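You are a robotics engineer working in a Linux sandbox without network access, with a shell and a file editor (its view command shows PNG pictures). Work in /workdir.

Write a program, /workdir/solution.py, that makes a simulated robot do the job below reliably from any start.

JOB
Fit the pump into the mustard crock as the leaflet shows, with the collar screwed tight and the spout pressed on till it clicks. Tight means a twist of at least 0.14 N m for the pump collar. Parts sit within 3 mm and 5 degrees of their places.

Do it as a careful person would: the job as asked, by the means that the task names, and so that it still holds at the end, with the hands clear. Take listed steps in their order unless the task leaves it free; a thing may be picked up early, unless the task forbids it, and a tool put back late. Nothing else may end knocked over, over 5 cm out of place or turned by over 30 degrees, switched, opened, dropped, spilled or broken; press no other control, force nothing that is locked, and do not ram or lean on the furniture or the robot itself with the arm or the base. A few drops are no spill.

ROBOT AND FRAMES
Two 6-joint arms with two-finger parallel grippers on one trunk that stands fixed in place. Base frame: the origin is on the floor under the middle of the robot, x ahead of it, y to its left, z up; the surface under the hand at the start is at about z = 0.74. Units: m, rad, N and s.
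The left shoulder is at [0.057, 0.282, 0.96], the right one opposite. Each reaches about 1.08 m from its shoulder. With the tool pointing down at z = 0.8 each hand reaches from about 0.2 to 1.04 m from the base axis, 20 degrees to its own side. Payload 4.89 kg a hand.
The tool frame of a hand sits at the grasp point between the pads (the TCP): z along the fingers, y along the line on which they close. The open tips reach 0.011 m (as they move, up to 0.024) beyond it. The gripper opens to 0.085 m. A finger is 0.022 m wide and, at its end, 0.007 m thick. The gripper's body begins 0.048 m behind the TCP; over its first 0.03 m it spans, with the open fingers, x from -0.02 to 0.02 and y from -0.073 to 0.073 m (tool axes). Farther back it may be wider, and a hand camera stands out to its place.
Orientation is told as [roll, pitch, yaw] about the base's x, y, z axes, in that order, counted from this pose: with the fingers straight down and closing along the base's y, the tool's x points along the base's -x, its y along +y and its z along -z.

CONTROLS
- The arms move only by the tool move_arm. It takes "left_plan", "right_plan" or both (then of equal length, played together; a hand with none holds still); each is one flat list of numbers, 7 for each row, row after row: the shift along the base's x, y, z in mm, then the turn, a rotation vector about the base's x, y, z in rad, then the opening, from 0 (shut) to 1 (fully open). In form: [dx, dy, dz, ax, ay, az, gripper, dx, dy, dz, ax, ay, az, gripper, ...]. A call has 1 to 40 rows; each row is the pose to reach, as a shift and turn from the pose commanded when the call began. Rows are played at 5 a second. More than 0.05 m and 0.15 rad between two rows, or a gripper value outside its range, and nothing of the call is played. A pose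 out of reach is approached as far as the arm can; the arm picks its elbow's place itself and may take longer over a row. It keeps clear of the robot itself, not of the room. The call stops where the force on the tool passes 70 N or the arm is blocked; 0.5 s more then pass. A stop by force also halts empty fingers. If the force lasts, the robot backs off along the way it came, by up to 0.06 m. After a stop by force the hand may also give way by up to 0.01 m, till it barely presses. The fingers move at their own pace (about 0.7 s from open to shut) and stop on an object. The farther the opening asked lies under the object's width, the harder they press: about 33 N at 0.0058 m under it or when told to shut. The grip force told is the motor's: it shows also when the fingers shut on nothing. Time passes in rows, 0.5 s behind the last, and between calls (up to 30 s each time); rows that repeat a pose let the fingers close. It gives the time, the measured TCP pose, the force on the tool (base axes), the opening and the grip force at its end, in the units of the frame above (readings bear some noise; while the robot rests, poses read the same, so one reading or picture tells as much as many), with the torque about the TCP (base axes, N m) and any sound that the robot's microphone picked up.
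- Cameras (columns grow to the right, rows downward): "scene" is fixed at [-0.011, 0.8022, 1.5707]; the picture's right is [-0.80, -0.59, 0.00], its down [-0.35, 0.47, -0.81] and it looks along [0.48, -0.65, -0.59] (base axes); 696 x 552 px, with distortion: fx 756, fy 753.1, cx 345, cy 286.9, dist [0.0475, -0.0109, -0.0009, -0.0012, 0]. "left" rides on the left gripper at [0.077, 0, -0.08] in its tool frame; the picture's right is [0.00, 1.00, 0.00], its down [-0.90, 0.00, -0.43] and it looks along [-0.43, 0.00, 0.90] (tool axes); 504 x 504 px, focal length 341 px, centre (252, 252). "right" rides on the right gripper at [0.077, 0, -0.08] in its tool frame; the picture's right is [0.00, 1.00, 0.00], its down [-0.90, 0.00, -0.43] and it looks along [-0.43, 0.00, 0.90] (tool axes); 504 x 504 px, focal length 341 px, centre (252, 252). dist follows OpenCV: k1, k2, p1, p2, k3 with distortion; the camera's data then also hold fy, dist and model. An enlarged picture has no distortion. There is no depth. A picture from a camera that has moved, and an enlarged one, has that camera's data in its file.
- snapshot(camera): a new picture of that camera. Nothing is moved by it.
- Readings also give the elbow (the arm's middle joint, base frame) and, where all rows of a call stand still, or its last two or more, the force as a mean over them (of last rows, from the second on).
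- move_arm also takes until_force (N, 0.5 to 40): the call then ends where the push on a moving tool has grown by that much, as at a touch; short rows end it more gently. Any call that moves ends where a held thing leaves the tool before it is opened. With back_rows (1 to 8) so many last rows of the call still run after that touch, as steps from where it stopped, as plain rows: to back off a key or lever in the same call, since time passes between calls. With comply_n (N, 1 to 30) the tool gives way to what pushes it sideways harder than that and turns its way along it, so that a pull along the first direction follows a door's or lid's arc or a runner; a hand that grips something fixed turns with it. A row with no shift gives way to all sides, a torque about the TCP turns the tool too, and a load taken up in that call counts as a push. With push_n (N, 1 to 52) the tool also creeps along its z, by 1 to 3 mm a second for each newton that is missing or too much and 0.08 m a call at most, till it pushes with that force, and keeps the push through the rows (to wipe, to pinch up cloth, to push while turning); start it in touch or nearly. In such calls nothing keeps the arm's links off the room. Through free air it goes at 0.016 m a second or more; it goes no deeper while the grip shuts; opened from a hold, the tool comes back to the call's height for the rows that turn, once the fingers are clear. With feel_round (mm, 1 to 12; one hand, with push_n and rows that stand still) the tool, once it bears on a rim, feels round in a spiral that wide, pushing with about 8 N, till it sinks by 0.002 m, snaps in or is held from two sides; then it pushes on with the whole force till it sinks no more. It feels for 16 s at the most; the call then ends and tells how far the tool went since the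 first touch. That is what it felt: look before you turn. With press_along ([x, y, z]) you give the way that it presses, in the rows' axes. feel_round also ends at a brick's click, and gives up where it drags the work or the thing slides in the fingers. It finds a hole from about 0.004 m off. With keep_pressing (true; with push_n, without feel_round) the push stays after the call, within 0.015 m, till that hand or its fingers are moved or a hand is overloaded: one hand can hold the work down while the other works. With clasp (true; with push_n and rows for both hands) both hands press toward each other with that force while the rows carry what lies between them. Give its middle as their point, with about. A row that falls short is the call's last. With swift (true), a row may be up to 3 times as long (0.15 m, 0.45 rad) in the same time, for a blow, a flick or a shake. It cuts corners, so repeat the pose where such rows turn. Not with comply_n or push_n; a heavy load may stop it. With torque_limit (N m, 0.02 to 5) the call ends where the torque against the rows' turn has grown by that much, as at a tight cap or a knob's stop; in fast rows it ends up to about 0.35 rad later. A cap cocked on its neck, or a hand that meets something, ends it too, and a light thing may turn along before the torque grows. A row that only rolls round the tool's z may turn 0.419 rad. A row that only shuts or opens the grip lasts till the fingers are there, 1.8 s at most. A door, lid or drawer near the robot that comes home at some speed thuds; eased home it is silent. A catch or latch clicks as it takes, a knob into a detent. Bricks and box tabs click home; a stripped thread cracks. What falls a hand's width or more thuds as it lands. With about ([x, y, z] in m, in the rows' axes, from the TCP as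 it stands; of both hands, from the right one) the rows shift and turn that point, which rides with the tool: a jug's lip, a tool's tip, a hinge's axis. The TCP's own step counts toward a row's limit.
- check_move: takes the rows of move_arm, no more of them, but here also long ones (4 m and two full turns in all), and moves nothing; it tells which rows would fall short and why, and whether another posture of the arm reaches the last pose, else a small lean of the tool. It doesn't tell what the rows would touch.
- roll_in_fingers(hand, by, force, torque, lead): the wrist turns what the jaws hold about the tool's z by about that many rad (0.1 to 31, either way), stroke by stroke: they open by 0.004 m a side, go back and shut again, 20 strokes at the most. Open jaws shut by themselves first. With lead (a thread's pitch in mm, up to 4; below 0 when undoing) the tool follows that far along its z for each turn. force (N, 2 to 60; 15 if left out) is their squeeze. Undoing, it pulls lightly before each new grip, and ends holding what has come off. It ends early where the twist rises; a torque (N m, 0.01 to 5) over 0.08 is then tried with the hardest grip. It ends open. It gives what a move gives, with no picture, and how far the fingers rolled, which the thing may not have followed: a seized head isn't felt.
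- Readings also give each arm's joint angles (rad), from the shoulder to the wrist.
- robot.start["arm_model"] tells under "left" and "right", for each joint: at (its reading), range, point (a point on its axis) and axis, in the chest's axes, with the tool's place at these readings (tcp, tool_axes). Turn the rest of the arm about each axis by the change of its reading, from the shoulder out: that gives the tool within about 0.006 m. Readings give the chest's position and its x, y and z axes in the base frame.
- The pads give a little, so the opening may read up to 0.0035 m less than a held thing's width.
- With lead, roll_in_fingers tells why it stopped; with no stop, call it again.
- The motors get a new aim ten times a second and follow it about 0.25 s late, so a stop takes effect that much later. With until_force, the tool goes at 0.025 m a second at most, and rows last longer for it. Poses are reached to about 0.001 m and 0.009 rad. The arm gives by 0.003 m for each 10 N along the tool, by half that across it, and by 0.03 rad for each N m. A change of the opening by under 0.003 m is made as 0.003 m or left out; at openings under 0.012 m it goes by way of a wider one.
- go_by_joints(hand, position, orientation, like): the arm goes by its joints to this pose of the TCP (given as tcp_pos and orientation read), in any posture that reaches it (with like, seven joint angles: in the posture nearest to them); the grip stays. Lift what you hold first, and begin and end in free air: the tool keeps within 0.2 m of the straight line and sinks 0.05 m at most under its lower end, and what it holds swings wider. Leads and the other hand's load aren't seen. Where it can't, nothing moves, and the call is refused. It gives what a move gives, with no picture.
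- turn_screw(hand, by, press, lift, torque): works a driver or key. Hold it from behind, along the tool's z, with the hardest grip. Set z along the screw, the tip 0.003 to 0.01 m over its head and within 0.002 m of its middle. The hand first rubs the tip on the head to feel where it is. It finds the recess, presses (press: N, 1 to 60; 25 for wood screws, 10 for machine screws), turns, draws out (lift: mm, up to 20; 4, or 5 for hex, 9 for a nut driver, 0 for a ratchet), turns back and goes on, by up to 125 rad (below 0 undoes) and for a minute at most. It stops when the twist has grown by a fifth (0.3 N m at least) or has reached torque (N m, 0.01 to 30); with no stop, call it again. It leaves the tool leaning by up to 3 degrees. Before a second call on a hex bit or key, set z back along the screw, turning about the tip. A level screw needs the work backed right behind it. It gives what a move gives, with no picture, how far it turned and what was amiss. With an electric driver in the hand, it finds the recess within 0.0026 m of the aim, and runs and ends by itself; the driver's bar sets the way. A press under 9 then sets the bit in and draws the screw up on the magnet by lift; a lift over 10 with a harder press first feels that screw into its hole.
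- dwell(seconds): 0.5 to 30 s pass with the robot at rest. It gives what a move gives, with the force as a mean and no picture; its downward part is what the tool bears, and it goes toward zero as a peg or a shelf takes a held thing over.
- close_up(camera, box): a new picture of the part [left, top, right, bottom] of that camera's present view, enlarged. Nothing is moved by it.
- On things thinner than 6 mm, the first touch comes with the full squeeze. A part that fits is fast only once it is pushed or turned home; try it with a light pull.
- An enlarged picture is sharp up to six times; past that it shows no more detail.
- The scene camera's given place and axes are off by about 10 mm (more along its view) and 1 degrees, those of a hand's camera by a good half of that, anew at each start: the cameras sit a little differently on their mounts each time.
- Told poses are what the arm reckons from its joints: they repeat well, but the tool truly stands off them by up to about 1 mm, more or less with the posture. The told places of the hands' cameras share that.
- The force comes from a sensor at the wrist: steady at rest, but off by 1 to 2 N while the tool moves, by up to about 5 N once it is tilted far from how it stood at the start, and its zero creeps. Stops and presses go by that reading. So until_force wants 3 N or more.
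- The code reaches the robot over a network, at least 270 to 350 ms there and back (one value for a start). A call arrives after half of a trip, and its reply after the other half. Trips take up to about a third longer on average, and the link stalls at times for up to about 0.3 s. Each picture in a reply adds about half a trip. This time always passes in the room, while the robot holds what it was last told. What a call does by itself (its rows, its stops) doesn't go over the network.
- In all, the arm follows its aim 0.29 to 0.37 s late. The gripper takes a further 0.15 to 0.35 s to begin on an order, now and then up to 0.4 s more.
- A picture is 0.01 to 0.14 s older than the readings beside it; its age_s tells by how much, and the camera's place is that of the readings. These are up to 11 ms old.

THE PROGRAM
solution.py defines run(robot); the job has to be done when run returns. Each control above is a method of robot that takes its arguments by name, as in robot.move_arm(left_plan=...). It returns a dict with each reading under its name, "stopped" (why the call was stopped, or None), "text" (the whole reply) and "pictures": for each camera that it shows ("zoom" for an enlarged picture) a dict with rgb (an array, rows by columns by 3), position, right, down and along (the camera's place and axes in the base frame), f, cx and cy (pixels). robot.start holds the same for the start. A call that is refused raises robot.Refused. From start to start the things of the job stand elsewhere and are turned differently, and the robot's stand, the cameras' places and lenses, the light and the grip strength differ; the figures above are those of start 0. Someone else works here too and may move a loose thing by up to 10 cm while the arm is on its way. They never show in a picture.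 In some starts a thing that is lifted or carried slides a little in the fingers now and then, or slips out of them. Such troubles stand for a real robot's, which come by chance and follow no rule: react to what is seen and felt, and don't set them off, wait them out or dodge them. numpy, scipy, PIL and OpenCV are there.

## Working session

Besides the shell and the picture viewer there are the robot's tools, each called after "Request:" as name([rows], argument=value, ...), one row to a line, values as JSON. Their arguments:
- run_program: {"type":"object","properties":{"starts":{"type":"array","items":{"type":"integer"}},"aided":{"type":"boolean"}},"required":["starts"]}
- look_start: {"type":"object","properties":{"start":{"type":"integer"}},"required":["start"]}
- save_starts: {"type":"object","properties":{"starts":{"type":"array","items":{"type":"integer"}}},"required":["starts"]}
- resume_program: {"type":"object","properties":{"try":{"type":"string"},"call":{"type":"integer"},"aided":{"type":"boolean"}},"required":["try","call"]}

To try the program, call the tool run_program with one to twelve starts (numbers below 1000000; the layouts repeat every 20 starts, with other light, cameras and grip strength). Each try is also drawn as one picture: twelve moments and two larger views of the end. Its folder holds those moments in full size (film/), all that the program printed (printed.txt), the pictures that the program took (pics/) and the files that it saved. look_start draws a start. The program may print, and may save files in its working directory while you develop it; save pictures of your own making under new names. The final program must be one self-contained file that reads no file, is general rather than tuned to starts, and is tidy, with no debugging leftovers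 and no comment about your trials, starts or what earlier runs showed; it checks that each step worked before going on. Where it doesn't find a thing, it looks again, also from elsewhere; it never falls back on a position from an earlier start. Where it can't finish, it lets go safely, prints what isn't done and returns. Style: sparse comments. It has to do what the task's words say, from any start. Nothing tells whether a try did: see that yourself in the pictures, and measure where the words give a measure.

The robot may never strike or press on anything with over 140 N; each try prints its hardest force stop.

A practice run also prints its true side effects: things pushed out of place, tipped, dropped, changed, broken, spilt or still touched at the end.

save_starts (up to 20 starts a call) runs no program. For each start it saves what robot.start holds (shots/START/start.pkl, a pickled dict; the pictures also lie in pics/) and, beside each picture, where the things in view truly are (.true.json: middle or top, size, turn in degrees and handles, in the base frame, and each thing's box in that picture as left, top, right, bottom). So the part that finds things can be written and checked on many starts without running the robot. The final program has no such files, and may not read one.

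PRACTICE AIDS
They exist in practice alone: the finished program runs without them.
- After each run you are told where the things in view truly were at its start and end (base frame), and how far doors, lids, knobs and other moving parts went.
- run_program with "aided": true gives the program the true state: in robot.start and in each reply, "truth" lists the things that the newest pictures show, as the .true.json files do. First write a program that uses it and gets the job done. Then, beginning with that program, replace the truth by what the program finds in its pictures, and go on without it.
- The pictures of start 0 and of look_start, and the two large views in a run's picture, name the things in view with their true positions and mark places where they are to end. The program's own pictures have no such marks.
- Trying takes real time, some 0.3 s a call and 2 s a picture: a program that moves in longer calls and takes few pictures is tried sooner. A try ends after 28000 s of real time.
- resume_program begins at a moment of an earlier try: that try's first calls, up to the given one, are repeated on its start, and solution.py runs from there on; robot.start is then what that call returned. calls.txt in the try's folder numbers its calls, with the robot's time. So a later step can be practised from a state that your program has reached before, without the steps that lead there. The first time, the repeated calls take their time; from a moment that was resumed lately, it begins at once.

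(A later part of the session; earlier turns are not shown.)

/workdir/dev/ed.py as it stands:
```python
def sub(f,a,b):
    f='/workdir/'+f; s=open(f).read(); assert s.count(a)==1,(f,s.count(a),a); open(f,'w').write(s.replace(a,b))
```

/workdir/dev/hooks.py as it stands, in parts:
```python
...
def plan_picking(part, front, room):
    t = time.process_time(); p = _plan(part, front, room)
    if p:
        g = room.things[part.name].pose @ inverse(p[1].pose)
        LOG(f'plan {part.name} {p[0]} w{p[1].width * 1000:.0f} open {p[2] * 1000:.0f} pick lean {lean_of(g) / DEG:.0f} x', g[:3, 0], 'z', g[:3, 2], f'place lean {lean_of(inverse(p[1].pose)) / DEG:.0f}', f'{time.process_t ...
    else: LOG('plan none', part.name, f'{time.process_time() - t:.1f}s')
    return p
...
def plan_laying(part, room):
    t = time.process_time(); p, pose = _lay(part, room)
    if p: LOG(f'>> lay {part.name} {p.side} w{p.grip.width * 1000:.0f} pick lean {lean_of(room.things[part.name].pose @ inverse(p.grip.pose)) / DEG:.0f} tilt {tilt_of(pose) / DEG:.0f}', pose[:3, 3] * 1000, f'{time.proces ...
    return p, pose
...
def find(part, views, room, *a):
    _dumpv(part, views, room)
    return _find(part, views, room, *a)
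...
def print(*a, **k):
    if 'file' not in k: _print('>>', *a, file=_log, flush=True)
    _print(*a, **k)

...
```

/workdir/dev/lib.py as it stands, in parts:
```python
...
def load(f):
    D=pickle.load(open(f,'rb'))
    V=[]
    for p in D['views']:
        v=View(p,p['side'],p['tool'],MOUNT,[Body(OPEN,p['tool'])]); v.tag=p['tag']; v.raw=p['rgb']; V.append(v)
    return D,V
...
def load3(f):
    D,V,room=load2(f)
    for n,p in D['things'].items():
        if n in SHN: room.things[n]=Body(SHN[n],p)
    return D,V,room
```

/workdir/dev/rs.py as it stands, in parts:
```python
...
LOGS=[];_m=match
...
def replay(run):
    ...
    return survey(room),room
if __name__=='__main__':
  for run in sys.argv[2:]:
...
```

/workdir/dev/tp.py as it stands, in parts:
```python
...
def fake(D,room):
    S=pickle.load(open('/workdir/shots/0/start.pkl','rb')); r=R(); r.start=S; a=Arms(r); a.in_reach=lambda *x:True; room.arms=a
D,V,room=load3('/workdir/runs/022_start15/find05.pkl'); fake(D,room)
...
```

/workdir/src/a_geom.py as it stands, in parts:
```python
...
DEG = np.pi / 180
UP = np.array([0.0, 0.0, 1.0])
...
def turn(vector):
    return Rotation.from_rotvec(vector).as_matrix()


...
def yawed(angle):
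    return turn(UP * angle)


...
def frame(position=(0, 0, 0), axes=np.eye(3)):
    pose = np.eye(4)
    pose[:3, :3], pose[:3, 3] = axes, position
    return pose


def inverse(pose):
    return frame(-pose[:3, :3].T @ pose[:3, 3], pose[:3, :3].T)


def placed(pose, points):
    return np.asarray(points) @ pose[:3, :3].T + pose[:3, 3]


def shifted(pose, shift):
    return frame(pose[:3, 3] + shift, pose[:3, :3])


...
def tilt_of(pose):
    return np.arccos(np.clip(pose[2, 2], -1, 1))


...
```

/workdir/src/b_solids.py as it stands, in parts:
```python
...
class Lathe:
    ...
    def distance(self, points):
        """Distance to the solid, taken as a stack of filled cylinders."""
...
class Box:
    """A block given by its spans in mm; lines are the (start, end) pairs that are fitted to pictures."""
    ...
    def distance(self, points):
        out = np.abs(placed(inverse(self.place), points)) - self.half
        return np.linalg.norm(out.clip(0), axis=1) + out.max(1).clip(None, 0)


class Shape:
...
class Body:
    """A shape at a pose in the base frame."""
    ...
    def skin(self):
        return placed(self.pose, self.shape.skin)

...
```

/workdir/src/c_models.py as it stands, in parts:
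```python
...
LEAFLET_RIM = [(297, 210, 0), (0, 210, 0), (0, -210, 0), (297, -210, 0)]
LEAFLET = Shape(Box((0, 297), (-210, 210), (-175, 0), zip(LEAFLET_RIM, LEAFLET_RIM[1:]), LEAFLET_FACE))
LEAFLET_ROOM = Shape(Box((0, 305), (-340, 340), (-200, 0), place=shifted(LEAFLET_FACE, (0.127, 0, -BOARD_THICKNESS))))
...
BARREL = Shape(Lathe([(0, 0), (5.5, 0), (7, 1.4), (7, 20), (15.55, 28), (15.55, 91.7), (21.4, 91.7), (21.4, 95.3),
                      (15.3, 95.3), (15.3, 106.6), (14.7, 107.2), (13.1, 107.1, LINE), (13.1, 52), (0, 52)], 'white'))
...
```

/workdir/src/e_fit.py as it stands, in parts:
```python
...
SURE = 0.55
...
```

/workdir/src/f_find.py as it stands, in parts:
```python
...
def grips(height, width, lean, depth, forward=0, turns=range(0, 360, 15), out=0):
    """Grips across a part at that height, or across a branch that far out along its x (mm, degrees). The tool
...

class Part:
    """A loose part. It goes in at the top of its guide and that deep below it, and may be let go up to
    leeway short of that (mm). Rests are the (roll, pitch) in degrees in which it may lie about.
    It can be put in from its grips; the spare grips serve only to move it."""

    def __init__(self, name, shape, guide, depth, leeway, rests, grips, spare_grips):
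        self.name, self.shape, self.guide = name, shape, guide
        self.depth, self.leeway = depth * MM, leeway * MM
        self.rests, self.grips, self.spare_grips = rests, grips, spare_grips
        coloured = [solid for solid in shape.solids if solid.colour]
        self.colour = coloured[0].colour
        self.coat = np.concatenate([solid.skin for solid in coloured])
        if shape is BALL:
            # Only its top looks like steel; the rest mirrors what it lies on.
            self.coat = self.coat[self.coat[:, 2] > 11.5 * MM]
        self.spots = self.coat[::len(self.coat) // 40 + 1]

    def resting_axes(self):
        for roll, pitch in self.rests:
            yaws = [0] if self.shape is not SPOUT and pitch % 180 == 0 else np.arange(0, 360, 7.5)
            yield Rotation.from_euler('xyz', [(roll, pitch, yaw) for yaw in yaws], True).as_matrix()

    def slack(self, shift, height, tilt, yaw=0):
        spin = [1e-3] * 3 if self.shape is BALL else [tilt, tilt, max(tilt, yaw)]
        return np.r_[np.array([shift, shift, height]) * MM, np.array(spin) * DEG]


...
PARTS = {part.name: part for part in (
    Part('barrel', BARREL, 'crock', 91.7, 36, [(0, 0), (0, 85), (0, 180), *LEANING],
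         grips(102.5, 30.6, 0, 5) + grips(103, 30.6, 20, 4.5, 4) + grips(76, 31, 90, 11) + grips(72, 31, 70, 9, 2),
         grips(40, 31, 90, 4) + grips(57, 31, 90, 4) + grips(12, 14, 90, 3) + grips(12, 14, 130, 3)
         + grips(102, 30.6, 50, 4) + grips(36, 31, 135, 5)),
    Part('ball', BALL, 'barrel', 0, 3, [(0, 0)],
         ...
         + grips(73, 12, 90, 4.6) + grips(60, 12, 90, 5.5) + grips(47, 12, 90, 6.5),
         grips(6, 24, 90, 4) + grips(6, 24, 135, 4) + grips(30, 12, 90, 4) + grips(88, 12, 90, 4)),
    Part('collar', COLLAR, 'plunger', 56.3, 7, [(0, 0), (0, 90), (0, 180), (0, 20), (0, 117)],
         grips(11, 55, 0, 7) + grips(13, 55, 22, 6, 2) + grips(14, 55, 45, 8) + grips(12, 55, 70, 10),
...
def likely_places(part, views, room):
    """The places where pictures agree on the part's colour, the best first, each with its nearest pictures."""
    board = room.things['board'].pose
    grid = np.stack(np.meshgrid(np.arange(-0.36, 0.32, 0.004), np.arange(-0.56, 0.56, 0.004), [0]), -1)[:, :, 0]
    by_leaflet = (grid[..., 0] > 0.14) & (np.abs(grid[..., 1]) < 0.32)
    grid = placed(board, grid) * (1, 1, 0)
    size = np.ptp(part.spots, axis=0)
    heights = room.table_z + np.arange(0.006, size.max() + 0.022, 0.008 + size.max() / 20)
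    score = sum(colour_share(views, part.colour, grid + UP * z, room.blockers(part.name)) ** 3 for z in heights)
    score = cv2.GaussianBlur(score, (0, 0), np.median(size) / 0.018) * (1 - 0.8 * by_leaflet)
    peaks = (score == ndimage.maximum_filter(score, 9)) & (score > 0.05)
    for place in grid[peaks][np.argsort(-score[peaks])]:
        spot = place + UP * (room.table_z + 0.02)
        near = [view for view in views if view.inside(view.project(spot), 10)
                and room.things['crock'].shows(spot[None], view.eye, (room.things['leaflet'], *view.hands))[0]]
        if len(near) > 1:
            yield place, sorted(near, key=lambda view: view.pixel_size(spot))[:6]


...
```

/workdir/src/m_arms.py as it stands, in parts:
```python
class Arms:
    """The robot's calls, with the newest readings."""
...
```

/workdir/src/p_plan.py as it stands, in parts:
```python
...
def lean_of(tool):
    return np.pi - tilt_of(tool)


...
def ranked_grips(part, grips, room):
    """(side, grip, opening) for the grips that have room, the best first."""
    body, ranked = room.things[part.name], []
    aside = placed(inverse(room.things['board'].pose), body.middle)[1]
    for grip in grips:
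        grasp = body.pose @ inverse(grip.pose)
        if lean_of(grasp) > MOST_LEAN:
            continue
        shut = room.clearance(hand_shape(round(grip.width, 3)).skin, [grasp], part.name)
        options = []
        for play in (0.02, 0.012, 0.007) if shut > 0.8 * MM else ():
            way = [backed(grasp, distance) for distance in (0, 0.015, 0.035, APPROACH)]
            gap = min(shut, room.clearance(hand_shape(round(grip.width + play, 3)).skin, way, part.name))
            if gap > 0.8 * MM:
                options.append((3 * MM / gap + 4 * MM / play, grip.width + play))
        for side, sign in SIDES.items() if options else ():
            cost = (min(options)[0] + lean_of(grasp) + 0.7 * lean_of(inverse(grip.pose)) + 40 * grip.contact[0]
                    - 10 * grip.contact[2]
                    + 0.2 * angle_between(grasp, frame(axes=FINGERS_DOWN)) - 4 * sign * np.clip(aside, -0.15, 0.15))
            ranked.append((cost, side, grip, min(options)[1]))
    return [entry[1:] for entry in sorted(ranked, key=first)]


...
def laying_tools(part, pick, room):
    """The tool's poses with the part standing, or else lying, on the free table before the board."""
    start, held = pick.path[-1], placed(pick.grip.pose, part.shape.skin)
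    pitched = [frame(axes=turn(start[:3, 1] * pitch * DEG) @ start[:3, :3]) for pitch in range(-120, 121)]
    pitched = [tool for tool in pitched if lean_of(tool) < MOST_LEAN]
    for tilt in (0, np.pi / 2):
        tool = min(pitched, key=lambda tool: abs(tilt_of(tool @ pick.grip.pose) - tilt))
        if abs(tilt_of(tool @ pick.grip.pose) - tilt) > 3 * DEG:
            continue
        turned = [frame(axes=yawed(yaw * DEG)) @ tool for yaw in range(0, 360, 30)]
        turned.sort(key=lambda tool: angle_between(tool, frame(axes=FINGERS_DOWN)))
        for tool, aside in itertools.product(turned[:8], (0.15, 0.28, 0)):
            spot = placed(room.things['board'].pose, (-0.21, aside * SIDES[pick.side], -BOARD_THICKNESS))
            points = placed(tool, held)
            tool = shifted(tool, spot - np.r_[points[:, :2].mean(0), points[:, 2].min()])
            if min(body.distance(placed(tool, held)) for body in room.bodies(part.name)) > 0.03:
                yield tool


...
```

```bash
cd /workdir; cat dev/lib.py dev/pic.py dev/ed.py dev/sum.sh dev/fault.py; ls runs/032_start516; cat runs/032_start516/log.txt | cut -c1-220; cat runs/032_start516/printed.txt
```

```text
import glob,pickle,sys,time
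for _f in sorted(glob.glob('/workdir/src/*.py')):
    exec(compile(open(_f).read(),_f,'exec'))
OPEN=hand_shape(0.085)
def load(f):
    D=pickle.load(open(f,'rb'))
    V=[]
    for p in D['views']:
        v=View(p,p['side'],p['tool'],MOUNT,[Body(OPEN,p['tool'])]); v.tag=p['tag']; v.raw=p['rgb']; V.append(v)
    return D,V
def draw(v,bodies,others=(),scale=1,crop=None,gamma=1.0,size=None,flip=True):
    im=np.clip((getattr(v,'raw',v.rgb)/255.)**gamma*255,0,255).astype(np.uint8)[:,:,::-1]
    x0=y0=0
    if crop is not None:
        c=v.project(bodies[0].middle); h=int(crop/v.pixel_size(bodies[0].middle))
        x0,y0=int(c[0])-h,int(c[1])-h
        im=cv2.warpAffine(np.ascontiguousarray(im),np.float32([[1,0,-x0],[0,1,-y0]]),(2*h,2*h))
    if size: scale=size/im.shape[0]
    im=cv2.resize(im,(int(round(im.shape[1]*scale)),int(round(im.shape[0]*scale))),interpolation=cv2.INTER_CUBIC)
    for b in bodies:
        _,px,_,o=v.lines(b,[x for x in list(bodies)+list(others) if x is not b])
        for p,oo in zip(px,o):
            q=((p-[x0,y0]+0.5)*scale-0.5)*16
            cv2.circle(im,(int(q[0]),int(q[1])),14,(0,255,0) if oo else (255,0,255),-1,cv2.LINE_AA,4)
    return im[::-1,::-1].copy() if flip else im
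def sheet(ims,nc,f='/tmp/a.png'):
    h,w=ims[0].shape[:2]; nr=(len(ims)+nc-1)//nc; W=np.zeros((nr*h,nc*w,3),np.uint8)
    for i,im in enumerate(ims): W[(i//nc)*h:(i//nc+1)*h,(i%nc)*w:(i%nc+1)*w]=cv2.resize(im,(w,h))
    cv2.imwrite(f,W)
np.set_printoptions(precision=2,suppress=True,linewidth=200)
SH={'pump barrel':BARREL,'valve ball':BALL,'pump plunger':PLUNGER,'pump collar':COLLAR,'pump spout':SPOUT}
def load2(f):
    D=pickle.load(open(f,'rb')); V=[]
    for p in D['views']:
        v=View(p,p['side'],p['tool'],D['mounts'][p['side']],[Body(hand_shape(round(g,3)),t) for g,t in p['hands']]); v.raw=p['rgb']
        if 'pose' in p: v.pose=p['pose']
        V.append(v)
    room=Room(None); room.set_board(D['things']['board']); room.things['crock']=Body(CROCK,D['things']['crock'])
    room.table_z=room.things['crock'].pose[2,3]-0.012
    return D,V,room
def truebody(t):
    sh=SH[t['name']]; y=(t['yaw']-90)*DEG; P=np.array([*t['centre'][:2],t['foot_top_z'][0]])
    if sh is SPOUT: P-=0.0235*np.array([np.cos(y),np.sin(y),0])
    return Body(sh,frame(P,yawed(y)))
SETS=sorted(glob.glob('/workdir/runs/01[23]_start*/data.pkl'))
SHN={'barrel':BARREL,'ball':BALL,'plunger':PLUNGER,'collar':COLLAR,'spout':SPOUT}
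def load3(f):
    D,V,room=load2(f)
    for n,p in D['things'].items():
        if n in SHN: room.things[n]=Body(SHN[n],p)
    return D,V,room
exec(open('/workdir/dev/lib.py').read())
import json
def pic(run,n,side,mounts):
    f=glob.glob(f'/workdir/runs/{run}/pics/{n:03d}_*.json')[0]; j=json.load(open(f)); rgb=cv2.imread(f[:-4]+'png')[:,:,::-1].copy()
    ax=turn(turn_of(np.array([j['right'],j['down'],j['along']]).T)); tool=frame(j['position'],ax)@inverse(MOUNT)
    v=View(dict(rgb=rgb,f=j['f'],cx=j['cx'],cy=j['cy']),side,tool,mounts[side],[]); v.raw=rgb; return v
def sub(f,a,b):
    f='/workdir/'+f; s=open(f).read(); assert s.count(a)==1,(f,s.count(a),a); open(f,'w').write(s.replace(a,b))
#!/bin/sh
# short digest of a batch
for d in /workdir/runs/$1_start*; do echo "## $(basename $d)"; python3 - $d <<'P'
import sys,re
L=open(sys.argv[1]+'/log.txt').read().split('\n')
for l in L:
    show=l.startswith(('>>','plan none','located','Traceback','  File','  lower','  looked','   [')) or 'Error' in l
    if l.startswith('plan ') and not re.search('pick lean (0|4|5|6|11) ',l) or ' w8 ' in l: show=True
    m=re.search(r' m(\d\.\d\d)',l)
    if m and float(m[1])<0.68: show=True
    m=re.search(r'held .*moved \[(.*?)\] (\d+)',l)
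    if m and (max(abs(float(x)) for x in m[1].split())>2 or int(m[2])>2): show=True
    m=re.search(r'err \[(.*?)\]',l)
    if m and max(abs(float(x)) for x in m[1].split())>2.5: show=True
    if 'confirm' in l or 'looked again None' in l or 'snap' in l or 'The pump is fitted' in l: show=False
    if show: print(l[:185])
P
done

# spoils the survey's results
_find3 = find; _frng = []
def find(part, views, room, *a):
    b = _find3(part, views, room, *a)
    if a or b is None: return b
    if not _frng: _frng.append(np.random.default_rng(int(views[0].rgb.sum())))
    r = _frng[0]; u = r.random()
    if u < 0.2: LOG('>> FAULT none', part.name); return None
    if u < 0.45:
        for _ in range(50):
            p = placed(room.things['board'].pose, (r.uniform(-0.33, 0.3), r.uniform(-0.5, 0.5), 0))
            c = Body(b.shape, frame((*p[:2], room.level_at(p, part)), yawed(r.uniform(0, 6.3))))
            if min(x.distance(c.skin()) for x in room.bodies('board')) > 0.005: break
        LOG('>> FAULT false', part.name, c.middle * 1000); return c
    return b
calls.txt
film
film.png
find04.pkl
find05.pkl
find06.pkl
find07.pkl
find08.pkl
find09.pkl
find10.pkl
find11.pkl
find12.pkl
find13.pkl
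find14.pkl
find15.pkl
find16.pkl
find17.pkl
find18.pkl
find19.pkl
find20.pkl
find21.pkl
find22.pkl
find23.pkl
find24.pkl
find25.pkl
find26.pkl
find27.pkl
find28.pkl
find29.pkl
find30.pkl
find31.pkl
find32.pkl
find33.pkl
find34.pkl
find35.pkl
find36.pkl
find37.pkl
find38.pkl
find39.pkl
find40.pkl
find41.pkl
find42.pkl
find43.pkl
find44.pkl
find45.pkl
find46.pkl
find47.pkl
find48.pkl
find49.pkl
find50.pkl
find51.pkl
find52.pkl
find53.pkl
find54.pkl
find55.pkl
find56.pkl
find57.pkl
find58.pkl
find59.pkl
find60.pkl
find61.pkl
find62.pkl
find63.pkl
find64.pkl
find65.pkl
find66.pkl
find67.pkl
find68.pkl
find69.pkl
find70.pkl
find71.pkl
find72.pkl
find73.pkl
find74.pkl
find75.pkl
find76.pkl
find77.pkl
find78.pkl
find79.pkl
find80.pkl
find81.pkl
find82.pkl
find83.pkl
find84.pkl
find85.pkl
find86.pkl
find87.pkl
find88.pkl
find89.pkl
find90.pkl
find91.pkl
find92.pkl
find93.pkl
find94.pkl
find95.pkl
find96.pkl
log.txt
o000.jpg
o001.jpg
o002.jpg
o003.jpg
o004.jpg
o005.jpg
o006.jpg
o007.jpg
o008.jpg
o009.jpg
o010.jpg
o011.jpg
o012.jpg
o013.jpg
o014.jpg
o015.jpg
o016.jpg
o017.jpg
o018.jpg
o019.jpg
pics
printed.txt
solution.py
>> FAULT false ball [ 605.3 -164.2  760.7]
found crock err [0.1 0.2 1.2] tilt 0.0/0
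found barrel err [0.1 0.7 1.2] tilt 0.0/0
found ball err [  73.3 -289.1   -6.3] tilt 0.0/0
found plunger err [-0.3 -0.3  1. ] tilt 94.3/94
found collar err [0.4 0.  1.2] tilt 0.0/0
found spout err [-0.1 -0.6  0.2] tilt 38.4/38 yaw 10.1
plan barrel left w31 open 51 pick lean 0 x [-1.  0.  0.] z [ 0.  0. -1.] place lean 0 0.7s
  glance o0 barrel m0.74 e0.80 err [-0.1  0.1  1.3] tilt 0.1/0
  glance o1 barrel m0.81 e0.82 err [-0.5  0.5  1.8] tilt 0.1/0
  grasp None gap 30.8
   [114] stop left stopped in row 1 (left hand): the held thing left the tool; the comman None [695.9 130.6 924.7] [0.0, -0.3, 0.0] -0.01
>> barrel: it slipped out of the fingers
  measure o2 seat barrel 2 m0.19 moved [-5.4 -5.4 -7.5] 4 off [-4.8 -5.2 -7.5] err [-146.4 -202.2   63.8] tilt 3.7/85 | guide [-0.2  0.2  1.2]  e0.70
  looked again None err [-0.2  0.2  1.2] tilt 0.3/0 []
>> confirm find06 0.95 err [-0.2  0.2  0.5] tilt 85.0/85
>> confirm find07 0.95 err [-0.2  0.2  0.5] tilt 85.0/85
located barrel None err [-0.2  0.2  0.5] tilt 85.0/85 [734.5 185.3 758.4]
plan none barrel 0.0s
>> barrel: there is no way to take it
  measure o4 seat barrel 2 m0.19 moved [-2.9 -6.2 -5.4] 4 off [-2.5 -5.8 -5.4] err [-144.7 -202.5   66. ] tilt 3.8/85 | guide [-0.1  0.2  1.2]  e0.68
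  looked again None err [-0.1  0.2  1.2] tilt 0.3/0 []
>> confirm find10 0.56 err [ -3.1 -15.4   0.5] tilt 85.0/85
>> confirm find11 0.64 err [ -2.3 -14.5   0.5] tilt 85.0/85
>> confirm find13 0.27 err [  20.9 -164.5   31.1] tilt 38.7/85
>> confirm find14 0.26 err [  20.4 -166.7   32.4] tilt 40.9/85
>> confirm find16 0.28 err [  14.5 -198.1   45.5] tilt 22.0/85
>> confirm find17 0.28 err [  14.2 -198.6   45.6] tilt 22.0/85
>> confirm find20 0.64 err [ -2.2 -12.4   0.5] tilt 85.0/85
>> confirm find21 0.63 err [ -2.2 -12.5   0.5] tilt 85.0/85
located barrel it shows nowhere else  None
>> barrel: it shows nowhere else
  measure o6 seat barrel 2 m0.19 moved [-3.9 -7.4 -8.5] 5 off [-3.6 -7.4 -8.5] err [-145.3 -202.9   62.8] tilt 5.0/85 | guide [-0.2  0.5  1.2]  e0.75
  looked again None err [-0.2  0.5  1.2] tilt 0.4/0 []
>> confirm find24 0.64 err [ -2.1 -12.4   0.5] tilt 85.0/85
>> confirm find25 0.64 err [ -2.1 -12.4   0.5] tilt 85.0/85
>> confirm find27 0.26 err [  19.1 -120.5   35.2] tilt 12.7/85
>> confirm find28 0.25 err [  19.5 -121.2   35.2] tilt 12.8/85
>> confirm find30 0.24 err [  13.8 -189.7   47.1] tilt 22.0/85
>> confirm find31 0.29 err [  13.9 -187.7   48.2] tilt 22.0/85
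>> confirm find33 0.95 err [-0.3  0.   0.5] tilt 85.0/85
>> confirm find34 0.95 err [-0.3  0.   0.5] tilt 85.0/85
located barrel None err [-0.3  0.   0.5] tilt 85.0/85 [734.5 185.2 758.4]
plan none barrel 0.0s
>> barrel: there is no way to take it
  measure o8 seat barrel 2 m0.21 moved [ 1.3 -2.6 -6.9] 3 off [ 2.1 -2.7 -6.9] err [-143.7 -200.8   64.5] tilt 2.9/85 | guide [-0.6  0.4  1.2]  e0.65
  looked again None err [-0.6  0.4  1.2] tilt 0.1/0 []
>> confirm find37 0.26 err [  19.3 -209.1   35.2] tilt 13.0/85
>> confirm find38 0.27 err [  19.3 -209.7   35.2] tilt 13.1/85
>> confirm find41 0.95 err [-0.4  0.1  0.5] tilt 85.0/85
>> confirm find42 0.95 err [-0.4  0.1  0.5] tilt 85.0/85
located barrel None err [-0.4  0.1  0.5] tilt 85.0/85 [734.4 185.2 758.4]
plan none barrel 0.0s
>> barrel: there is no way to take it
  measure o10 seat barrel 2 m0.20 moved [-3.4 -4.9 -7.4] 3 off [-3.2 -4.8 -7.4] err [-145.5 -201.7   64. ] tilt 3.3/85 | guide [-0.1  0.5  1.2]  e0.69
  looked again None err [-0.1  0.5  1.2] tilt 0.3/0 []
>> confirm find45 0.29 err [  28.1 -112.5   37.6] tilt 171.9/85
>> confirm find46 0.38 err [  28.7 -109.1   27.2] tilt 169.8/85
>> confirm find50 0.63 err [-1.5 -3.6  3.6] tilt 76.3/85
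>> confirm find51 0.77 err [-0.4 -1.4  0.5] tilt 85.0/85
located barrel None err [-0.4 -1.4  0.5] tilt 85.0/85 [734.4 183.7 758.4]
plan none barrel 0.0s
>> barrel: there is no way to take it
  measure o12 seat barrel 2 m0.22 moved [-3.8 -3.9 -8. ] 3 off [-3.1 -4.1 -8. ] err [-145.4 -201.1   63.5] tilt 3.0/85 | guide [-0.5  0.6  1.2]  e0.66
  looked again None err [-0.5  0.6  1.2] tilt 0.1/0 []
>> confirm find54 0.33 err [  24.9 -170.7   18. ] tilt 62.5/85
>> confirm find55 0.34 err [  24.9 -170.8   18.5] tilt 63.0/85
>> confirm find57 0.27 err [  18.4 -211.    35.2] tilt 13.3/85
>> confirm find58 0.27 err [  18.6 -210.9   35.1] tilt 13.4/85
>> confirm find62 0.60 err [-2.1 -5.2  4.1] tilt 74.7/85
>> confirm find63 0.63 err [-0.6 -4.3 -0.5] tilt 75.6/85
located barrel it shows nowhere else  None
>> barrel: it shows nowhere else
  measure o14 seat barrel 2 m0.18 moved [ 1.8 -1.6 -4.3] 2 off [ 2.2 -1.7 -4.3] err [-142.6 -200.5   67.2] tilt 2.1/85 | guide [-0.1  0.5  1.2]  e0.69
  looked again None err [-0.1  0.5  1.2] tilt 0.3/0 []
>> confirm find66 0.48 err [ -3.2 -13.6   2.3] tilt 87.7/85
>> confirm find67 0.49 err [ -3.2 -13.7   2.5] tilt 87.9/85
>> confirm find69 0.38 err [  26.6 -115.3   37.5] tilt 173.0/85
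>> confirm find70 0.35 err [  27.9 -111.    28.6] tilt 171.2/85
>> confirm find72 0.26 err [  10.8 -211.8   15.1] tilt 58.0/85
>> confirm find73 0.27 err [  12.1 -213.1   23.9] tilt 58.0/85
>> confirm find75 0.95 err [-0.1  0.2  0.5] tilt 85.0/85
>> confirm find76 0.95 err [-0.1  0.2  0.5] tilt 85.0/85
located barrel None err [-0.1  0.2  0.5] tilt 85.0/85 [734.7 185.3 758.4]
plan none barrel 0.0s
>> barrel: there is no way to take it
  measure o16 seat barrel 2 m0.24 moved [ -2.3 -18.2  -8.3] 11 off [ -1.9 -18.4  -8.3] err [-144.5 -208.1   62.3] tilt 10.7/85 | guide [-0.2  0.6  1.2]  e0.72
  looked again None err [-0.2  0.6  1.2] tilt 0.3/0 []
>> confirm find79 0.57 err [-2.3 -8.6  3.3] tilt 77.2/85
>> confirm find80 0.60 err [-1.7 -9.4 -3.6] tilt 80.6/85
>> confirm find82 0.25 err [  19.7 -117.8   34.1] tilt 18.6/85
>> confirm find83 0.25 err [  15.2 -119.2   34.7] tilt 15.8/85
>> confirm find87 0.94 err [-0.3  0.1  0.5] tilt 85.0/85
>> confirm find88 0.95 err [-0.3  0.1  0.5] tilt 85.0/85
located barrel None err [-0.3  0.1  0.5] tilt 85.0/85 [734.5 185.2 758.4]
plan none barrel 0.0s
>> barrel: there is no way to take it
  measure o18 seat barrel 2 m0.24 moved [ -3.  -17.6  -8.5] 11 off [ -2.7 -18.   -8.5] err [-144.6 -207.7   62.1] tilt 10.7/85 | guide [-0.1  0.8  1.2]  e0.71
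  looked again None err [-0.1  0.8  1.2] tilt 0.3/0 []
>> confirm find91 0.52 err [27.7 -3.9 14.2] tilt 113.5/85
>> confirm find92 0.52 err [27.6 -4.7 14.5] tilt 113.9/85
>> confirm find95 0.95 err [-0.5  0.1  0.5] tilt 85.0/85
>> confirm find96 0.95 err [-0.5  0.1  0.5] tilt 85.0/85
located barrel None err [-0.5  0.1  0.5] tilt 85.0/85 [734.3 185.3 758.4]
plan none barrel 0.0s
>> barrel: there is no way to take it
== barrel the barrel went wrong too often at 3053 s
>> Stopped: the barrel went wrong too often. Not done: fit the barrel, fit the ball, fit the plunger, fit the collar, screw the collar tight, fit the spout, press the spout on
end [('barrel', [0.735, 0.185, 0.758], -4.0, 85), ('ball', [0.532, 0.125, 0.767], -90.0, 0), ('plunger', [0.413, -0.009, 0.749], -99.0, 94), ('collar', [0.686, -0.136, 0.769], 74.0, 0), ('spout', [0.458, -0.259, 0.756], 
barrel: it slipped out of the fingers
barrel: there is no way to take it
barrel: it shows nowhere else
barrel: there is no way to take it
barrel: there is no way to take it
barrel: there is no way to take it
barrel: it shows nowhere else
barrel: there is no way to take it
barrel: there is no way to take it
barrel: there is no way to take it
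Stopped: the barrel went wrong too often. Not done: fit the barrel, fit the ball, fit the plunger, fit the collar, screw the collar tight, fit the spout, press the spout on
```

```bash
cd /workdir; cat src/d_view.py src/e_fit.py
```

```text
# ---------------------------------------------------------------- pictures

class View:
    """A hand camera's picture with the camera's pose (x right, y down, z along)."""

    def __init__(self, picture, side, tool, mount, hands):
        self.side, self.tool, self.hands = side, tool, hands
        self.pose = tool @ mount
        self.f, self.centre = picture['f'], np.array([picture['cx'], picture['cy']]) - 0.5
        self.rgb = cv2.GaussianBlur(picture['rgb'].astype(np.float32), (0, 0), 0.8)
        self.size = np.array(self.rgb.shape[1::-1])
        self.layers = {}

    @property
    def eye(self):
        return self.pose[:3, 3]

    def project(self, points):
        local = (points - self.eye) @ self.pose[:3, :3]
        return local[..., :2] / local[..., 2:].clip(0.005) * self.f + self.centre

    def inside(self, pixels, margin=3):
        return ((pixels > margin) & (pixels < self.size - 1 - margin)).all(-1)

    def on_plane(self, pixels, height):
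        rays = np.c_[(pixels - self.centre) / self.f, np.ones(len(pixels))] @ self.pose[:3, :3].T
        return self.eye + rays * (height - self.eye[2]) / rays[:, 2:].clip(None, -1e-3)

    def pixel_size(self, point):
        return max((point - self.eye) @ self.pose[:3, 2], 0.02) / self.f

    def lines(self, body, others=()):
        """The body's visible line points, their pixels, outward image normals and outline flags."""
        points, tangents, normals, outline = body.edges(self.eye, (*self.hands, *others))
        pixels = self.project(points)
        along = unit(self.project(points + 1e-4 * tangents) - pixels)
        across = np.c_[along[:, 1], -along[:, 0]]
        across[np.sum(across * (self.project(points + 1e-4 * normals) - pixels), 1) < 0] *= -1
        keep = self.inside(pixels)
        return points[keep], pixels[keep], across[keep], outline[keep]

    def blue(self):
        if 'blue' not in self.layers:
            red, _, blue = cv2.split(self.rgb)
            self.layers['blue'] = ((blue - red) / (blue + red + 20) / 0.3 + 0.5).clip(0, 1)
        return self.layers['blue']

    def colour(self, name):
        """How much each pixel looks like that stuff, from 0 to 1."""
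        if name not in self.layers:
            red, green, blue = cv2.split(np.log(self.rgb + 4))
            light = np.log(self.rgb.mean(2) + 4)
            light -= np.percentile(light, 75)
            if name == 'white':
                found = ramp(red - blue, -0.3, -0.1) * ramp(red - blue, 0.6, 0.35) * ramp(light, -1.1, -0.6)
            elif name == 'black':
                found = ramp(light, -0.4, -0.9) * ramp(red - blue, 0.8, 0.5) * ramp(red - blue, -0.55, -0.3)
            elif name == 'yellow':
                found = ramp(green - blue - 1.7 * (red - green), 0.15, 0.5) * ramp(red - blue, 0.2, 0.5)
            else:
                grey = ramp(red - blue, -0.25, -0.1) * ramp(red - blue, 0.55, 0.35)
                found = grey * ramp(self.sparkle(light), 0.012, 0.05)
            self.layers[name] = found.astype(np.float32)
        return self.layers[name]

    def sparkle(self, light):
        """Contrast in all directions at once, as the room's mirror image in the ball has it."""
        scale = 1.1 * MM / self.pixel_size(self.on_plane(self.size[None] / 2, TABLE_Z + 0.03)[0])
        scale = float(np.clip(scale, 1, 12))
        dy, dx = np.gradient(cv2.GaussianBlur(np.exp(light.clip(None, 0.5)), (0, 0), 0.5 * scale) * scale)
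        xx, yy, xy = (cv2.GaussianBlur(product, (0, 0), 2.5 * scale) for product in (dx * dx, dy * dy, dx * dy))
        return np.sqrt(((xx + yy) / 2 - np.hypot((xx - yy) / 2, xy)).clip(0))

    def free_of(self, bodies):
        """Mask of the pixels that neither the bodies nor the hands cover."""
        free = np.ones(PICTURE // 4 * PICTURE // 4, bool)
        for body in (*bodies, *self.hands):
            if body not in self.layers:
                pixels = np.argwhere(np.ones((PICTURE // 4,) * 2))[:, ::-1] * 4 + 1.5
                self.layers[body] = body.hides(self.on_plane(pixels, TABLE_Z), self.eye)
            free &= ~self.layers[body]
        free = cv2.erode(free.reshape(PICTURE // 4, -1).astype(np.float32), np.ones((2, 2)))
        return cv2.resize(free, (PICTURE, PICTURE))

    def grain(self, blur):
        """Thin edges as a field of doubled normal angles; broad streaks cancel out."""
        if blur not in self.layers:
            level = cv2.GaussianBlur(self.rgb.mean(2), (0, 0), 2)[..., None] + 40
            image = self.rgb @ CONTRAST
            dx, dy = (cv2.Sobel(image, cv2.CV_32F, *order) / 4 / level for order in ((1, 0), (0, 1)))
            power = np.sum(dx * dx + dy * dy, 2, keepdims=True)
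            field = np.dstack([np.sum(dx * dx - dy * dy, 2), np.sum(2 * dx * dy, 2)]) / (power + 0.15 ** 2)
            field = cv2.GaussianBlur(field, (0, 0), blur) - cv2.GaussianBlur(field, (0, 0), 3 * blur + 3)
            self.layers[blur] = field * np.hypot(1, blur / 1.5)
        return self.layers[blur]

    def edge_offsets(self, pixels, across, reach, bluer=0):
        """Distance to the best edge across each line point, and the edge's weight (0: none).
        With bluer (1 or -1) only edges count that have the board's blue outside or inside."""
        steps = np.arange(-np.ceil(reach) - 1.5, np.ceil(reach) + 1.6, 0.5)
        along = np.c_[-across[:, 1], across[:, 0]]
        grid = pixels[:, None] + across[:, None] * steps[:, None]
        image = self.blue() if bluer else self.rgb
        profile = sum(sampled(image, (grid + k * along[:, None]).clip(0, PICTURE - 1)) for k in (-1.5, 0, 1.5)) / 3
        change = profile[:, 2:] - profile[:, :-2]
        if bluer:
            strength = (0.3 * bluer * change).clip(0) * (profile.max(1, keepdims=True) > 0.6)
        else:
            strength = np.linalg.norm(change @ CONTRAST, axis=2) / (profile.mean((1, 2))[:, None] + 40)
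        left, middle, right = strength[:, :-2], strength[:, 1:-1], strength[:, 2:]
        weight = ((middle >= left) & (middle > right)) * middle ** 2 / (middle ** 2 + 0.03 ** 2)
        best = np.argmax(weight * middle ** 0.3 * np.exp(-(steps[2:-2] / reach) ** 2), 1)
        left, middle, right, weight = (a[np.arange(len(best)), best] for a in (left, middle, right, weight))
        fine = (0.25 * (left - right) / np.minimum(left - 2 * middle + right, -1e-9)).clip(-0.25, 0.25)
        return steps[2:-2][best] + fine, weight


# Brightness and two colour differences; colour counts more, as shadows and wood grain have little.
CONTRAST = np.array([[1 / 3, 1 / 3, 1 / 3], [0.7, 0, -0.7], [-0.7, 1.4, -0.7]], np.float32).T


def ramp(value, zero, one):
    return ((value - zero) / (one - zero)).clip(0, 1)


def sampled(image, pixels):
    """The image at a two-dimensional array of pixels; zero outside of it."""
    return cv2.remap(image, pixels.astype(np.float32), None, cv2.INTER_LINEAR)


def doubled(across):
    return np.c_[across[:, 0] ** 2 - across[:, 1] ** 2, 2 * across[:, 0] * across[:, 1]]


def edge_equations(view, body, others, reach, by_blue=False):
    """For each line point: its place, the way in which a shift moves it across its line in the
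    picture, the offset (m) of the edge found there, a robust weight, and whether it is outline."""
    points, pixels, across, outline = view.lines(body, others)
    if len(points) < 4:
        return np.zeros((0, 3)), np.zeros((0, 3)), np.zeros(0), np.zeros(0), np.zeros(0)
    scale = view.pixel_size(body.middle)
    reach = float(np.clip(reach / scale, 1.5, 40))
    offset, weight = view.edge_offsets(pixels, across, reach, by_blue * (-1 if body.shape is BOARD else 1))
    depth = (points - view.eye) @ view.pose[:3, 2]
    slope = np.c_[across * view.f, -np.sum(across * (pixels - view.centre), 1)] / depth[:, None]
    weight = weight / (1 + (2.5 * offset / reach) ** 2)
    return points, scale * slope @ view.pose[:3, :3].T, scale * offset, weight, outline


def twist_rows(points, slope, pivot):
    return np.c_[slope, np.cross(points - pivot, slope)]


# ---------------------------------------------------------------- fitting shapes to pictures

VIEW_SLACK = np.array([0.3 * MM] * 3 + [0.03 * DEG] * 3)
MOUNT_SLACK = np.array([8 * MM] * 3 + [0.8 * DEG] * 3)
JOINT_SLACK = np.array([2, 2, 0.5, 0, 0, 0]) * MM
SWELL = 0.15 * MM
SURE = 0.55


def adjust(views, bodies, slacks, reaches, others=(), mounts=None, by_blue=False, joined=0):
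    """Lays the bodies' lines on the pictures' edges. A slack tells how far a body may be from its
    given pose (shift, then turn); the first bodies, as many as are joined, may also shift as one.
    Each view's pose gives a little, and with mounts, so do those."""
    sides = sorted(mounts or ())
    slack = np.concatenate([*slacks, *[VIEW_SLACK] * len(views), *[MOUNT_SLACK] * len(sides)])
    spread = np.diag(slack ** 2)
    spread[:6 * joined, :6 * joined] += np.tile(np.diag(JOINT_SLACK ** 2), (joined, joined))
    prior = np.linalg.inv(spread)
    state = np.zeros(len(slack))
    blocks = state.reshape(-1, 6)
    bases = [view.tool @ mounts[view.side] if sides else view.pose for view in views]
    for view, base in zip(views, bases):
        view.pose = base
    for reach in reaches:
        matrix, vector = prior.copy(), -prior @ state
        for v, view in enumerate(views):
            for b, body in enumerate(bodies):
                around = [other for other in (*bodies, *others) if other is not body]
                points, slope, offset, weight, outline = edge_equations(view, body, around, reach * MM, by_blue)
                rows = np.zeros((len(points), len(blocks), 6))
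                rows[:, b] = twist_rows(points, slope, body.middle)
                camera = -twist_rows(placed(inverse(view.pose), points), slope @ view.pose[:3, :3], 0)
                rows[:, len(bodies) + v] = camera
                if sides:
                    rows[:, sides.index(view.side) - len(sides)] = camera
                rows = rows.reshape(len(points), len(slack))
                weight = weight / np.hypot(0.25 * MM, 0.6 * view.pixel_size(body.middle)) ** 2
                # An outline may look a little swollen all round; that says nothing about its distance.
                swell = weight * outline
                weighted = rows.T * weight - np.outer(swell @ rows, swell) / (swell.sum() + SWELL ** -2)
                matrix += weighted @ rows
                vector += weighted @ offset
        step = np.linalg.solve(matrix, vector)
        state += step
        bodies = [Body(body.shape, twisted(body.pose, twist, body.middle))
                  for body, twist in zip(bodies, step.reshape(-1, 6))]
        for v, view in enumerate(views):
            shared = blocks[sides.index(view.side) - len(sides)] if sides else np.zeros(6)
            view.pose = bases[v] @ motion(shared) @ motion(blocks[len(bodies) + v])
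    for side in sides:
        mounts[side] = mounts[side] @ motion(blocks[sides.index(side) - len(sides)])
    return bodies


def motion(twist):
    return frame(twist[:3], turn(twist[3:]))


def edge_share(views, body, others):
    """The share of the body's visible lines that lie on edges in the pictures."""
    found = total = 0
    for view in views:
        _, pixels, across, _ = view.lines(body, others)
        if len(pixels) >= 4:
            reach = 1.2 + 0.5 * MM / view.pixel_size(body.middle)
            offset, weight = view.edge_offsets(pixels, across, 2 * reach)
            found, total = found + np.sum(weight * (np.abs(offset) < reach)), total + len(pixels)
    return found / (total + 5)


def colour_share(views, colour, points, others):
    """How well each of a two-dimensional array of points has the colour in the pictures that show it."""
    found = total = 0
    for view in views:
        free = view.free_of(others)
        both = sampled(np.dstack([free * view.colour(colour), free]), view.project(points))
        found, total = found + both[..., 0], total + both[..., 1]
    return found / (total + 0.3)


def fitted(views, body, slack, reaches, others):
    """Fits one body and leaves the views' poses as they are."""
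    return adjust([copy.copy(view) for view in views], [body], [slack], reaches, others)[0]


def best_shift(views, body, shifts, others):
    """Of the shifted bodies, the one whose lines run best along edges, after its score."""
    score, count = np.zeros(len(shifts)), 5
    for view in views:
        points, _, across, _ = view.lines(body, others)
        if len(points):
            grain = view.grain(max(1.5, round(1.2 * MM / view.pixel_size(body.middle))))
            score += np.sum(sampled(grain, view.project(points + shifts[:, None])) * doubled(across), (1, 2))
            count += len(points)
    return score.max() / count, Body(body.shape, shifted(body.pose, shifts[score.argmax()]))
```

```bash
cd /workdir; cat > dev/t516.py <<'E'
import sys
sys.argv=sys.argv[:1]
src=open('/workdir/dev/rs.py').read().split("if __name__")[0]
exec(src)
class R: start=None
def fake(room):
    S=pickle.load(open('/workdir/shots/0/start.pkl','rb')); r=R(); r.start=S; a=Arms(r); a.in_reach=lambda *x:True; room.arms=a
V0,room0=replay('032_start516')
L=room0.things['leaflet']; print(L.shape is LEAFLET, placed(inverse(room0.things['board'].pose),L.pose[:3,3])*1000)
D,V,room=load3('/workdir/runs/032_start516/find05.pkl'); fake(room); room.things['leaflet']=L
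part=PARTS['barrel']
for f in (4,5,8,9,12):
    D,V,room=load3(f'/workdir/runs/032_start516/find{f:02d}.pkl'); fake(room); room.things['leaflet']=L
    LOGS.clear()
    b=find(part,V,room,0.8*SURE); print(f,len(V),V[0].f,None if b is None else b.middle*1000,[round(l[0],2) for l in LOGS][-6:], D['truth']['barrel']['centre'])
D,V,room=load3(f'/workdir/runs/032_start516/find05.pkl'); fake(room); room.things['leaflet']=L
b=find(part,V,room,0.8*SURE); room.things['barrel']=b
print('gap to leaflet',L.distance(b.skin())*1000,'board',room.things['board'].distance(b.skin())*1000)
for m in (0,0.002,0.003):
    room.things['leaflet']=Body(LEAFLET,shifted(L.pose,-m*L.pose[:3,0]))
    print(m,len(ranked_grips(part,part.grips,room)),len(ranked_grips(part,part.spare_grips,room)))
    p=plan_picking(part,np.pi,room); print(p and (p.side,p.grip.width,p.opening,p.grip.contact,lean_of(b.pose@inverse(p.grip.pose))/DEG))
    p=plan_laying(part,room)[0]; print(p and (p.side,p.grip.width,p.opening,p.grip.contact,lean_of(b.pose@inverse(p.grip.pose))/DEG))
E
OMP_NUM_THREADS=1 python3 dev/t516.py
```

```text
True [166.44  99.51 -12.  ]
4 14 341.1 [698.13 132.97 806.29] [np.float32(0.88), np.float32(0.65), np.float32(0.64), np.float32(0.56), np.float32(0.56), np.float32(0.57)] [0.698, 0.132, 0.805]
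5 4 341.1 [734.72 185.41 758.43] [np.float32(0.95), np.float32(0.76), np.float32(0.76), np.float32(0.64), np.float32(0.62), np.float32(0.54)] [0.735, 0.185, 0.758]
8 4 341.1 [734.67 185.36 758.42] [np.float32(0.94), np.float32(0.74), np.float32(0.7), np.float32(0.61), np.float32(0.65), np.float32(0.55)] [0.735, 0.185, 0.758]
9 16 341.1 [732.05 183.77 761.74] [np.float32(0.2), np.float32(0.18), np.float32(0.15), np.float32(0.15), np.float32(0.1), np.float32(0.07)] [0.735, 0.185, 0.758]
12 16 341.1 [732.05 183.77 761.74] [np.float32(0.2), np.float32(0.18), np.float32(0.15), np.float32(0.15), np.float32(0.1), np.float32(0.07)] [0.735, 0.185, 0.758]
gap to leaflet 3.8846301835989276 board 5.635319860145674
0 0 0
None
None
0.002 0 0
None
None
0.003 0 0
None
None
```

View /workdir/runs/032_start516/film.png

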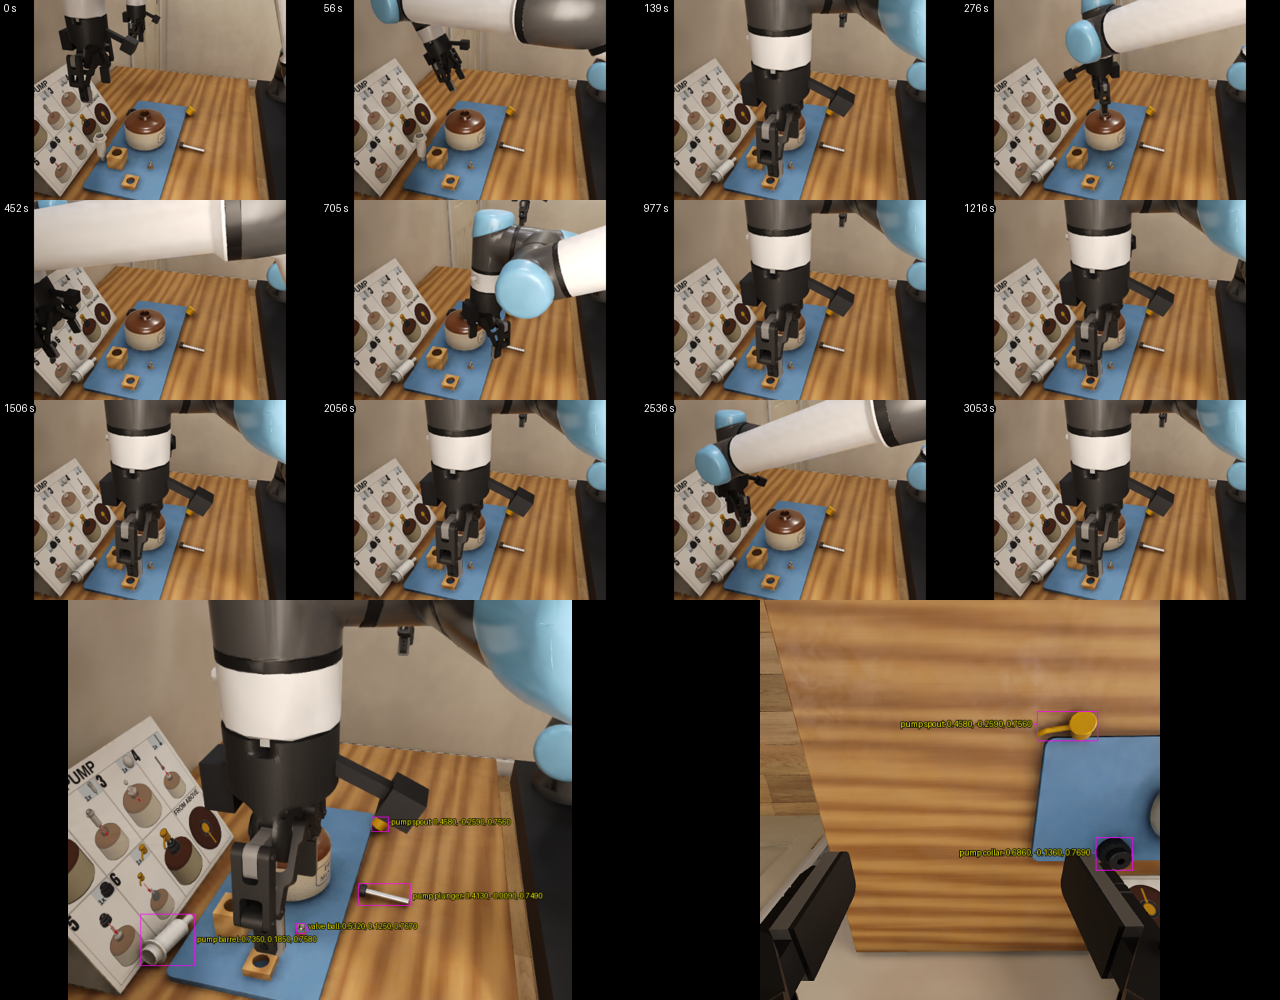

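```bash
cd /workdir; cat > dev/tgap.py <<'E'
exec(open('/workdir/dev/lib.py').read())
D,V,room0=load3('/workdir/runs/032_start516/find05.pkl')
rng=np.random.default_rng(0)
part=PARTS['barrel']; B=room0.things['board'].pose
F=np.arange(0,360,5)
sets={'now':part.grips+part.spare_grips,
 'fine':grips(40,31,90,3,turns=F)+grips(12,14,90,3,turns=F)+grips(80,31,90,3,turns=F),
 'flangeD':grips(93.5,42.8,90,2,turns=F),
 'pinch':grips(93.5,3.6,180,2,turns=(90,270),out=-19.5)+grips(93.5,3.6,168,2,turns=(90,270),out=-19.5)}
res=[]
while len(res)<80:
    room=copy.copy(room0); room.things=dict(room0.things); room.things.pop('barrel',None)
    room.things['leaflet']=L=Body(LEAFLET,B@frame((rng.uniform(0.14,0.2),rng.uniform(-0.1,0.1),-0.012),yawed(rng.uniform(-6,6)*DEG)))
    ax=B[:3,:3]@yawed((rng.choice([-90,90])+rng.normal()*15)*DEG)@turn([0,85*DEG,0])
    p=placed(B,(rng.uniform(0.13,0.2),rng.uniform(0.03,0.27),-0.012))
    b=Body(BARREL,frame(p-UP*(BARREL.skin@ax[2]).min()-ax@BARREL.middle*(1,1,0),ax))
    ds={k:x.distance(b.skin()) for k,x in room.things.items()}
    if min(ds.values())<0 or min(ds['leaflet'],ds['board'])>0.004: continue
    room.things['barrel']=b
    r=[len(ranked_grips(part,s,room))>0 for s in sets.values()]; res.append(r)
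    if not r[0]: print(r,f"leaf {ds['leaflet']*1000:.0f} board {ds['board']*1000:.0f}",placed(inverse(B),b.middle)*1000,flush=True)
print(list(sets),np.mean(res,0),np.any(res,1).mean())
E
OMP_NUM_THREADS=1 python3 dev/tgap.py
```

```text
[False, True, False, True] leaf 1 board 11 [150.77 102.69   5.73]
[False, False, True, True] leaf 3 board 14 [151.54 143.36   5.73]
[False, False, False, True] leaf 0 board 12 [148.88  75.95   5.73]
[False, True, True, True] leaf 13 board 2 [138.52  41.97   5.73]
[False, True, False, True] leaf 3 board 15 [153.25  83.12   5.73]
[False, True, False, True] leaf 1 board 11 [151.93  51.33   5.73]
[False, False, False, True] leaf 0 board 2 [138.49  60.02   5.73]
[False, True, False, True] leaf 2 board 25 [169.13  44.87   5.73]
[False, True, True, True] leaf 1 board 12 [160.33 102.34   5.73]
[False, True, True, True] leaf 13 board 2 [147.2   90.43   5.73]
['now', 'fine', 'flangeD', 'pinch'] [0.88 0.95 0.72 0.97] 1.0
```

```bash
cd /workdir; grep -l "found barrel.*tilt 8" runs/*/log.txt | head -20; echo; grep -l "found plunger.*tilt 9" runs/*/log.txt | head -30; cat > /tmp/e.py <<'E'
exec(open('/workdir/dev/ed.py').read())
sub('src/f_find.py',"""         + grips(102, 30.6, 50, 4) + grips(36, 31, 135, 5)),""","""         + grips(102, 30.6, 50, 4) + grips(36, 31, 135, 5) + rim_grips(93.5, 3.6, 21.4)),""")
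sub('src/f_find.py',"""grips(30, 12, 90, 4) + grips(88, 12, 90, 4)),""","""grips(30, 12, 90, 4) + grips(88, 12, 90, 4)
         + rim_grips(6, 12, 12)),""")
sub('src/f_find.py',"""class Part:""","""def rim_grips(height, width, radius):
    \"\"\"Grips on the two faces of a lying part's rim, which need no room beside the part.\"\"\"
    return [grip for lean in (180, 168) for grip in grips(height, width, lean, 2.5, 0, (90, 270), 2 - radius)]


class Part:""")
sub('src/p_plan.py',"""            cost = (min(options)[0] + lean_of(grasp) + 0.7 * lean_of(inverse(grip.pose)) + 40 * grip.contact[0]
                    - 10 * grip.contact[2]
""","""            cost = (min(options)[0] + lean_of(grasp) + 0.7 * lean_of(inverse(grip.pose))
                    + 40 * abs(grip.contact[0]) - 10 * grip.contact[2]
""")
sub('src/p_plan.py',"""    for tilt in (0, np.pi / 2):
        tool = min(pitched, key=lambda tool: abs(tilt_of(tool @ pick.grip.pose) - tilt))
        if abs(tilt_of(tool @ pick.grip.pose) - tilt) > 3 * DEG:
""","""    for tilt, slack in ((0, 3 * DEG), (np.pi / 2, 7 * DEG)):
        tool = min(pitched, key=lambda tool: abs(tilt_of(tool @ pick.grip.pose) - tilt) + 0.1 * lean_of(tool))
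        if abs(tilt_of(tool @ pick.grip.pose) - tilt) > slack:
""")
sub('src/c_models.py',"""LEAFLET = Shape(Box((0, 297), (-210, 210), (-175, 0),""","""LEAFLET = Shape(Box((0, 297), (-210, 210), (-175, 2),""")
sub('src/f_find.py',"""    by_leaflet = (grid[..., 0] > 0.14) & (np.abs(grid[..., 1]) < 0.32)
    grid = placed(board, grid) * (1, 1, 0)
""","""    grid = placed(board, grid) * (1, 1, 0)
""")
sub('src/f_find.py',"""    score = cv2.GaussianBlur(score, (0, 0), np.median(size) / 0.018) * (1 - 0.8 * by_leaflet)
""","""    score = cv2.GaussianBlur(score, (0, 0), np.median(size) / 0.018) * (1 - 0.8 * by_leaflet)
""")
E
python3 /tmp/e.py
```

```text
runs/019_start1/log.txt
runs/020_start1/log.txt
runs/020_start16/log.txt
runs/020_start5/log.txt
runs/021_start7/log.txt
runs/023_start207/log.txt
runs/026_start345/log.txt
runs/027_start401/log.txt
runs/027_start405/log.txt
runs/028_start407/log.txt
runs/028_start416/log.txt
runs/032_start516/log.txt
```

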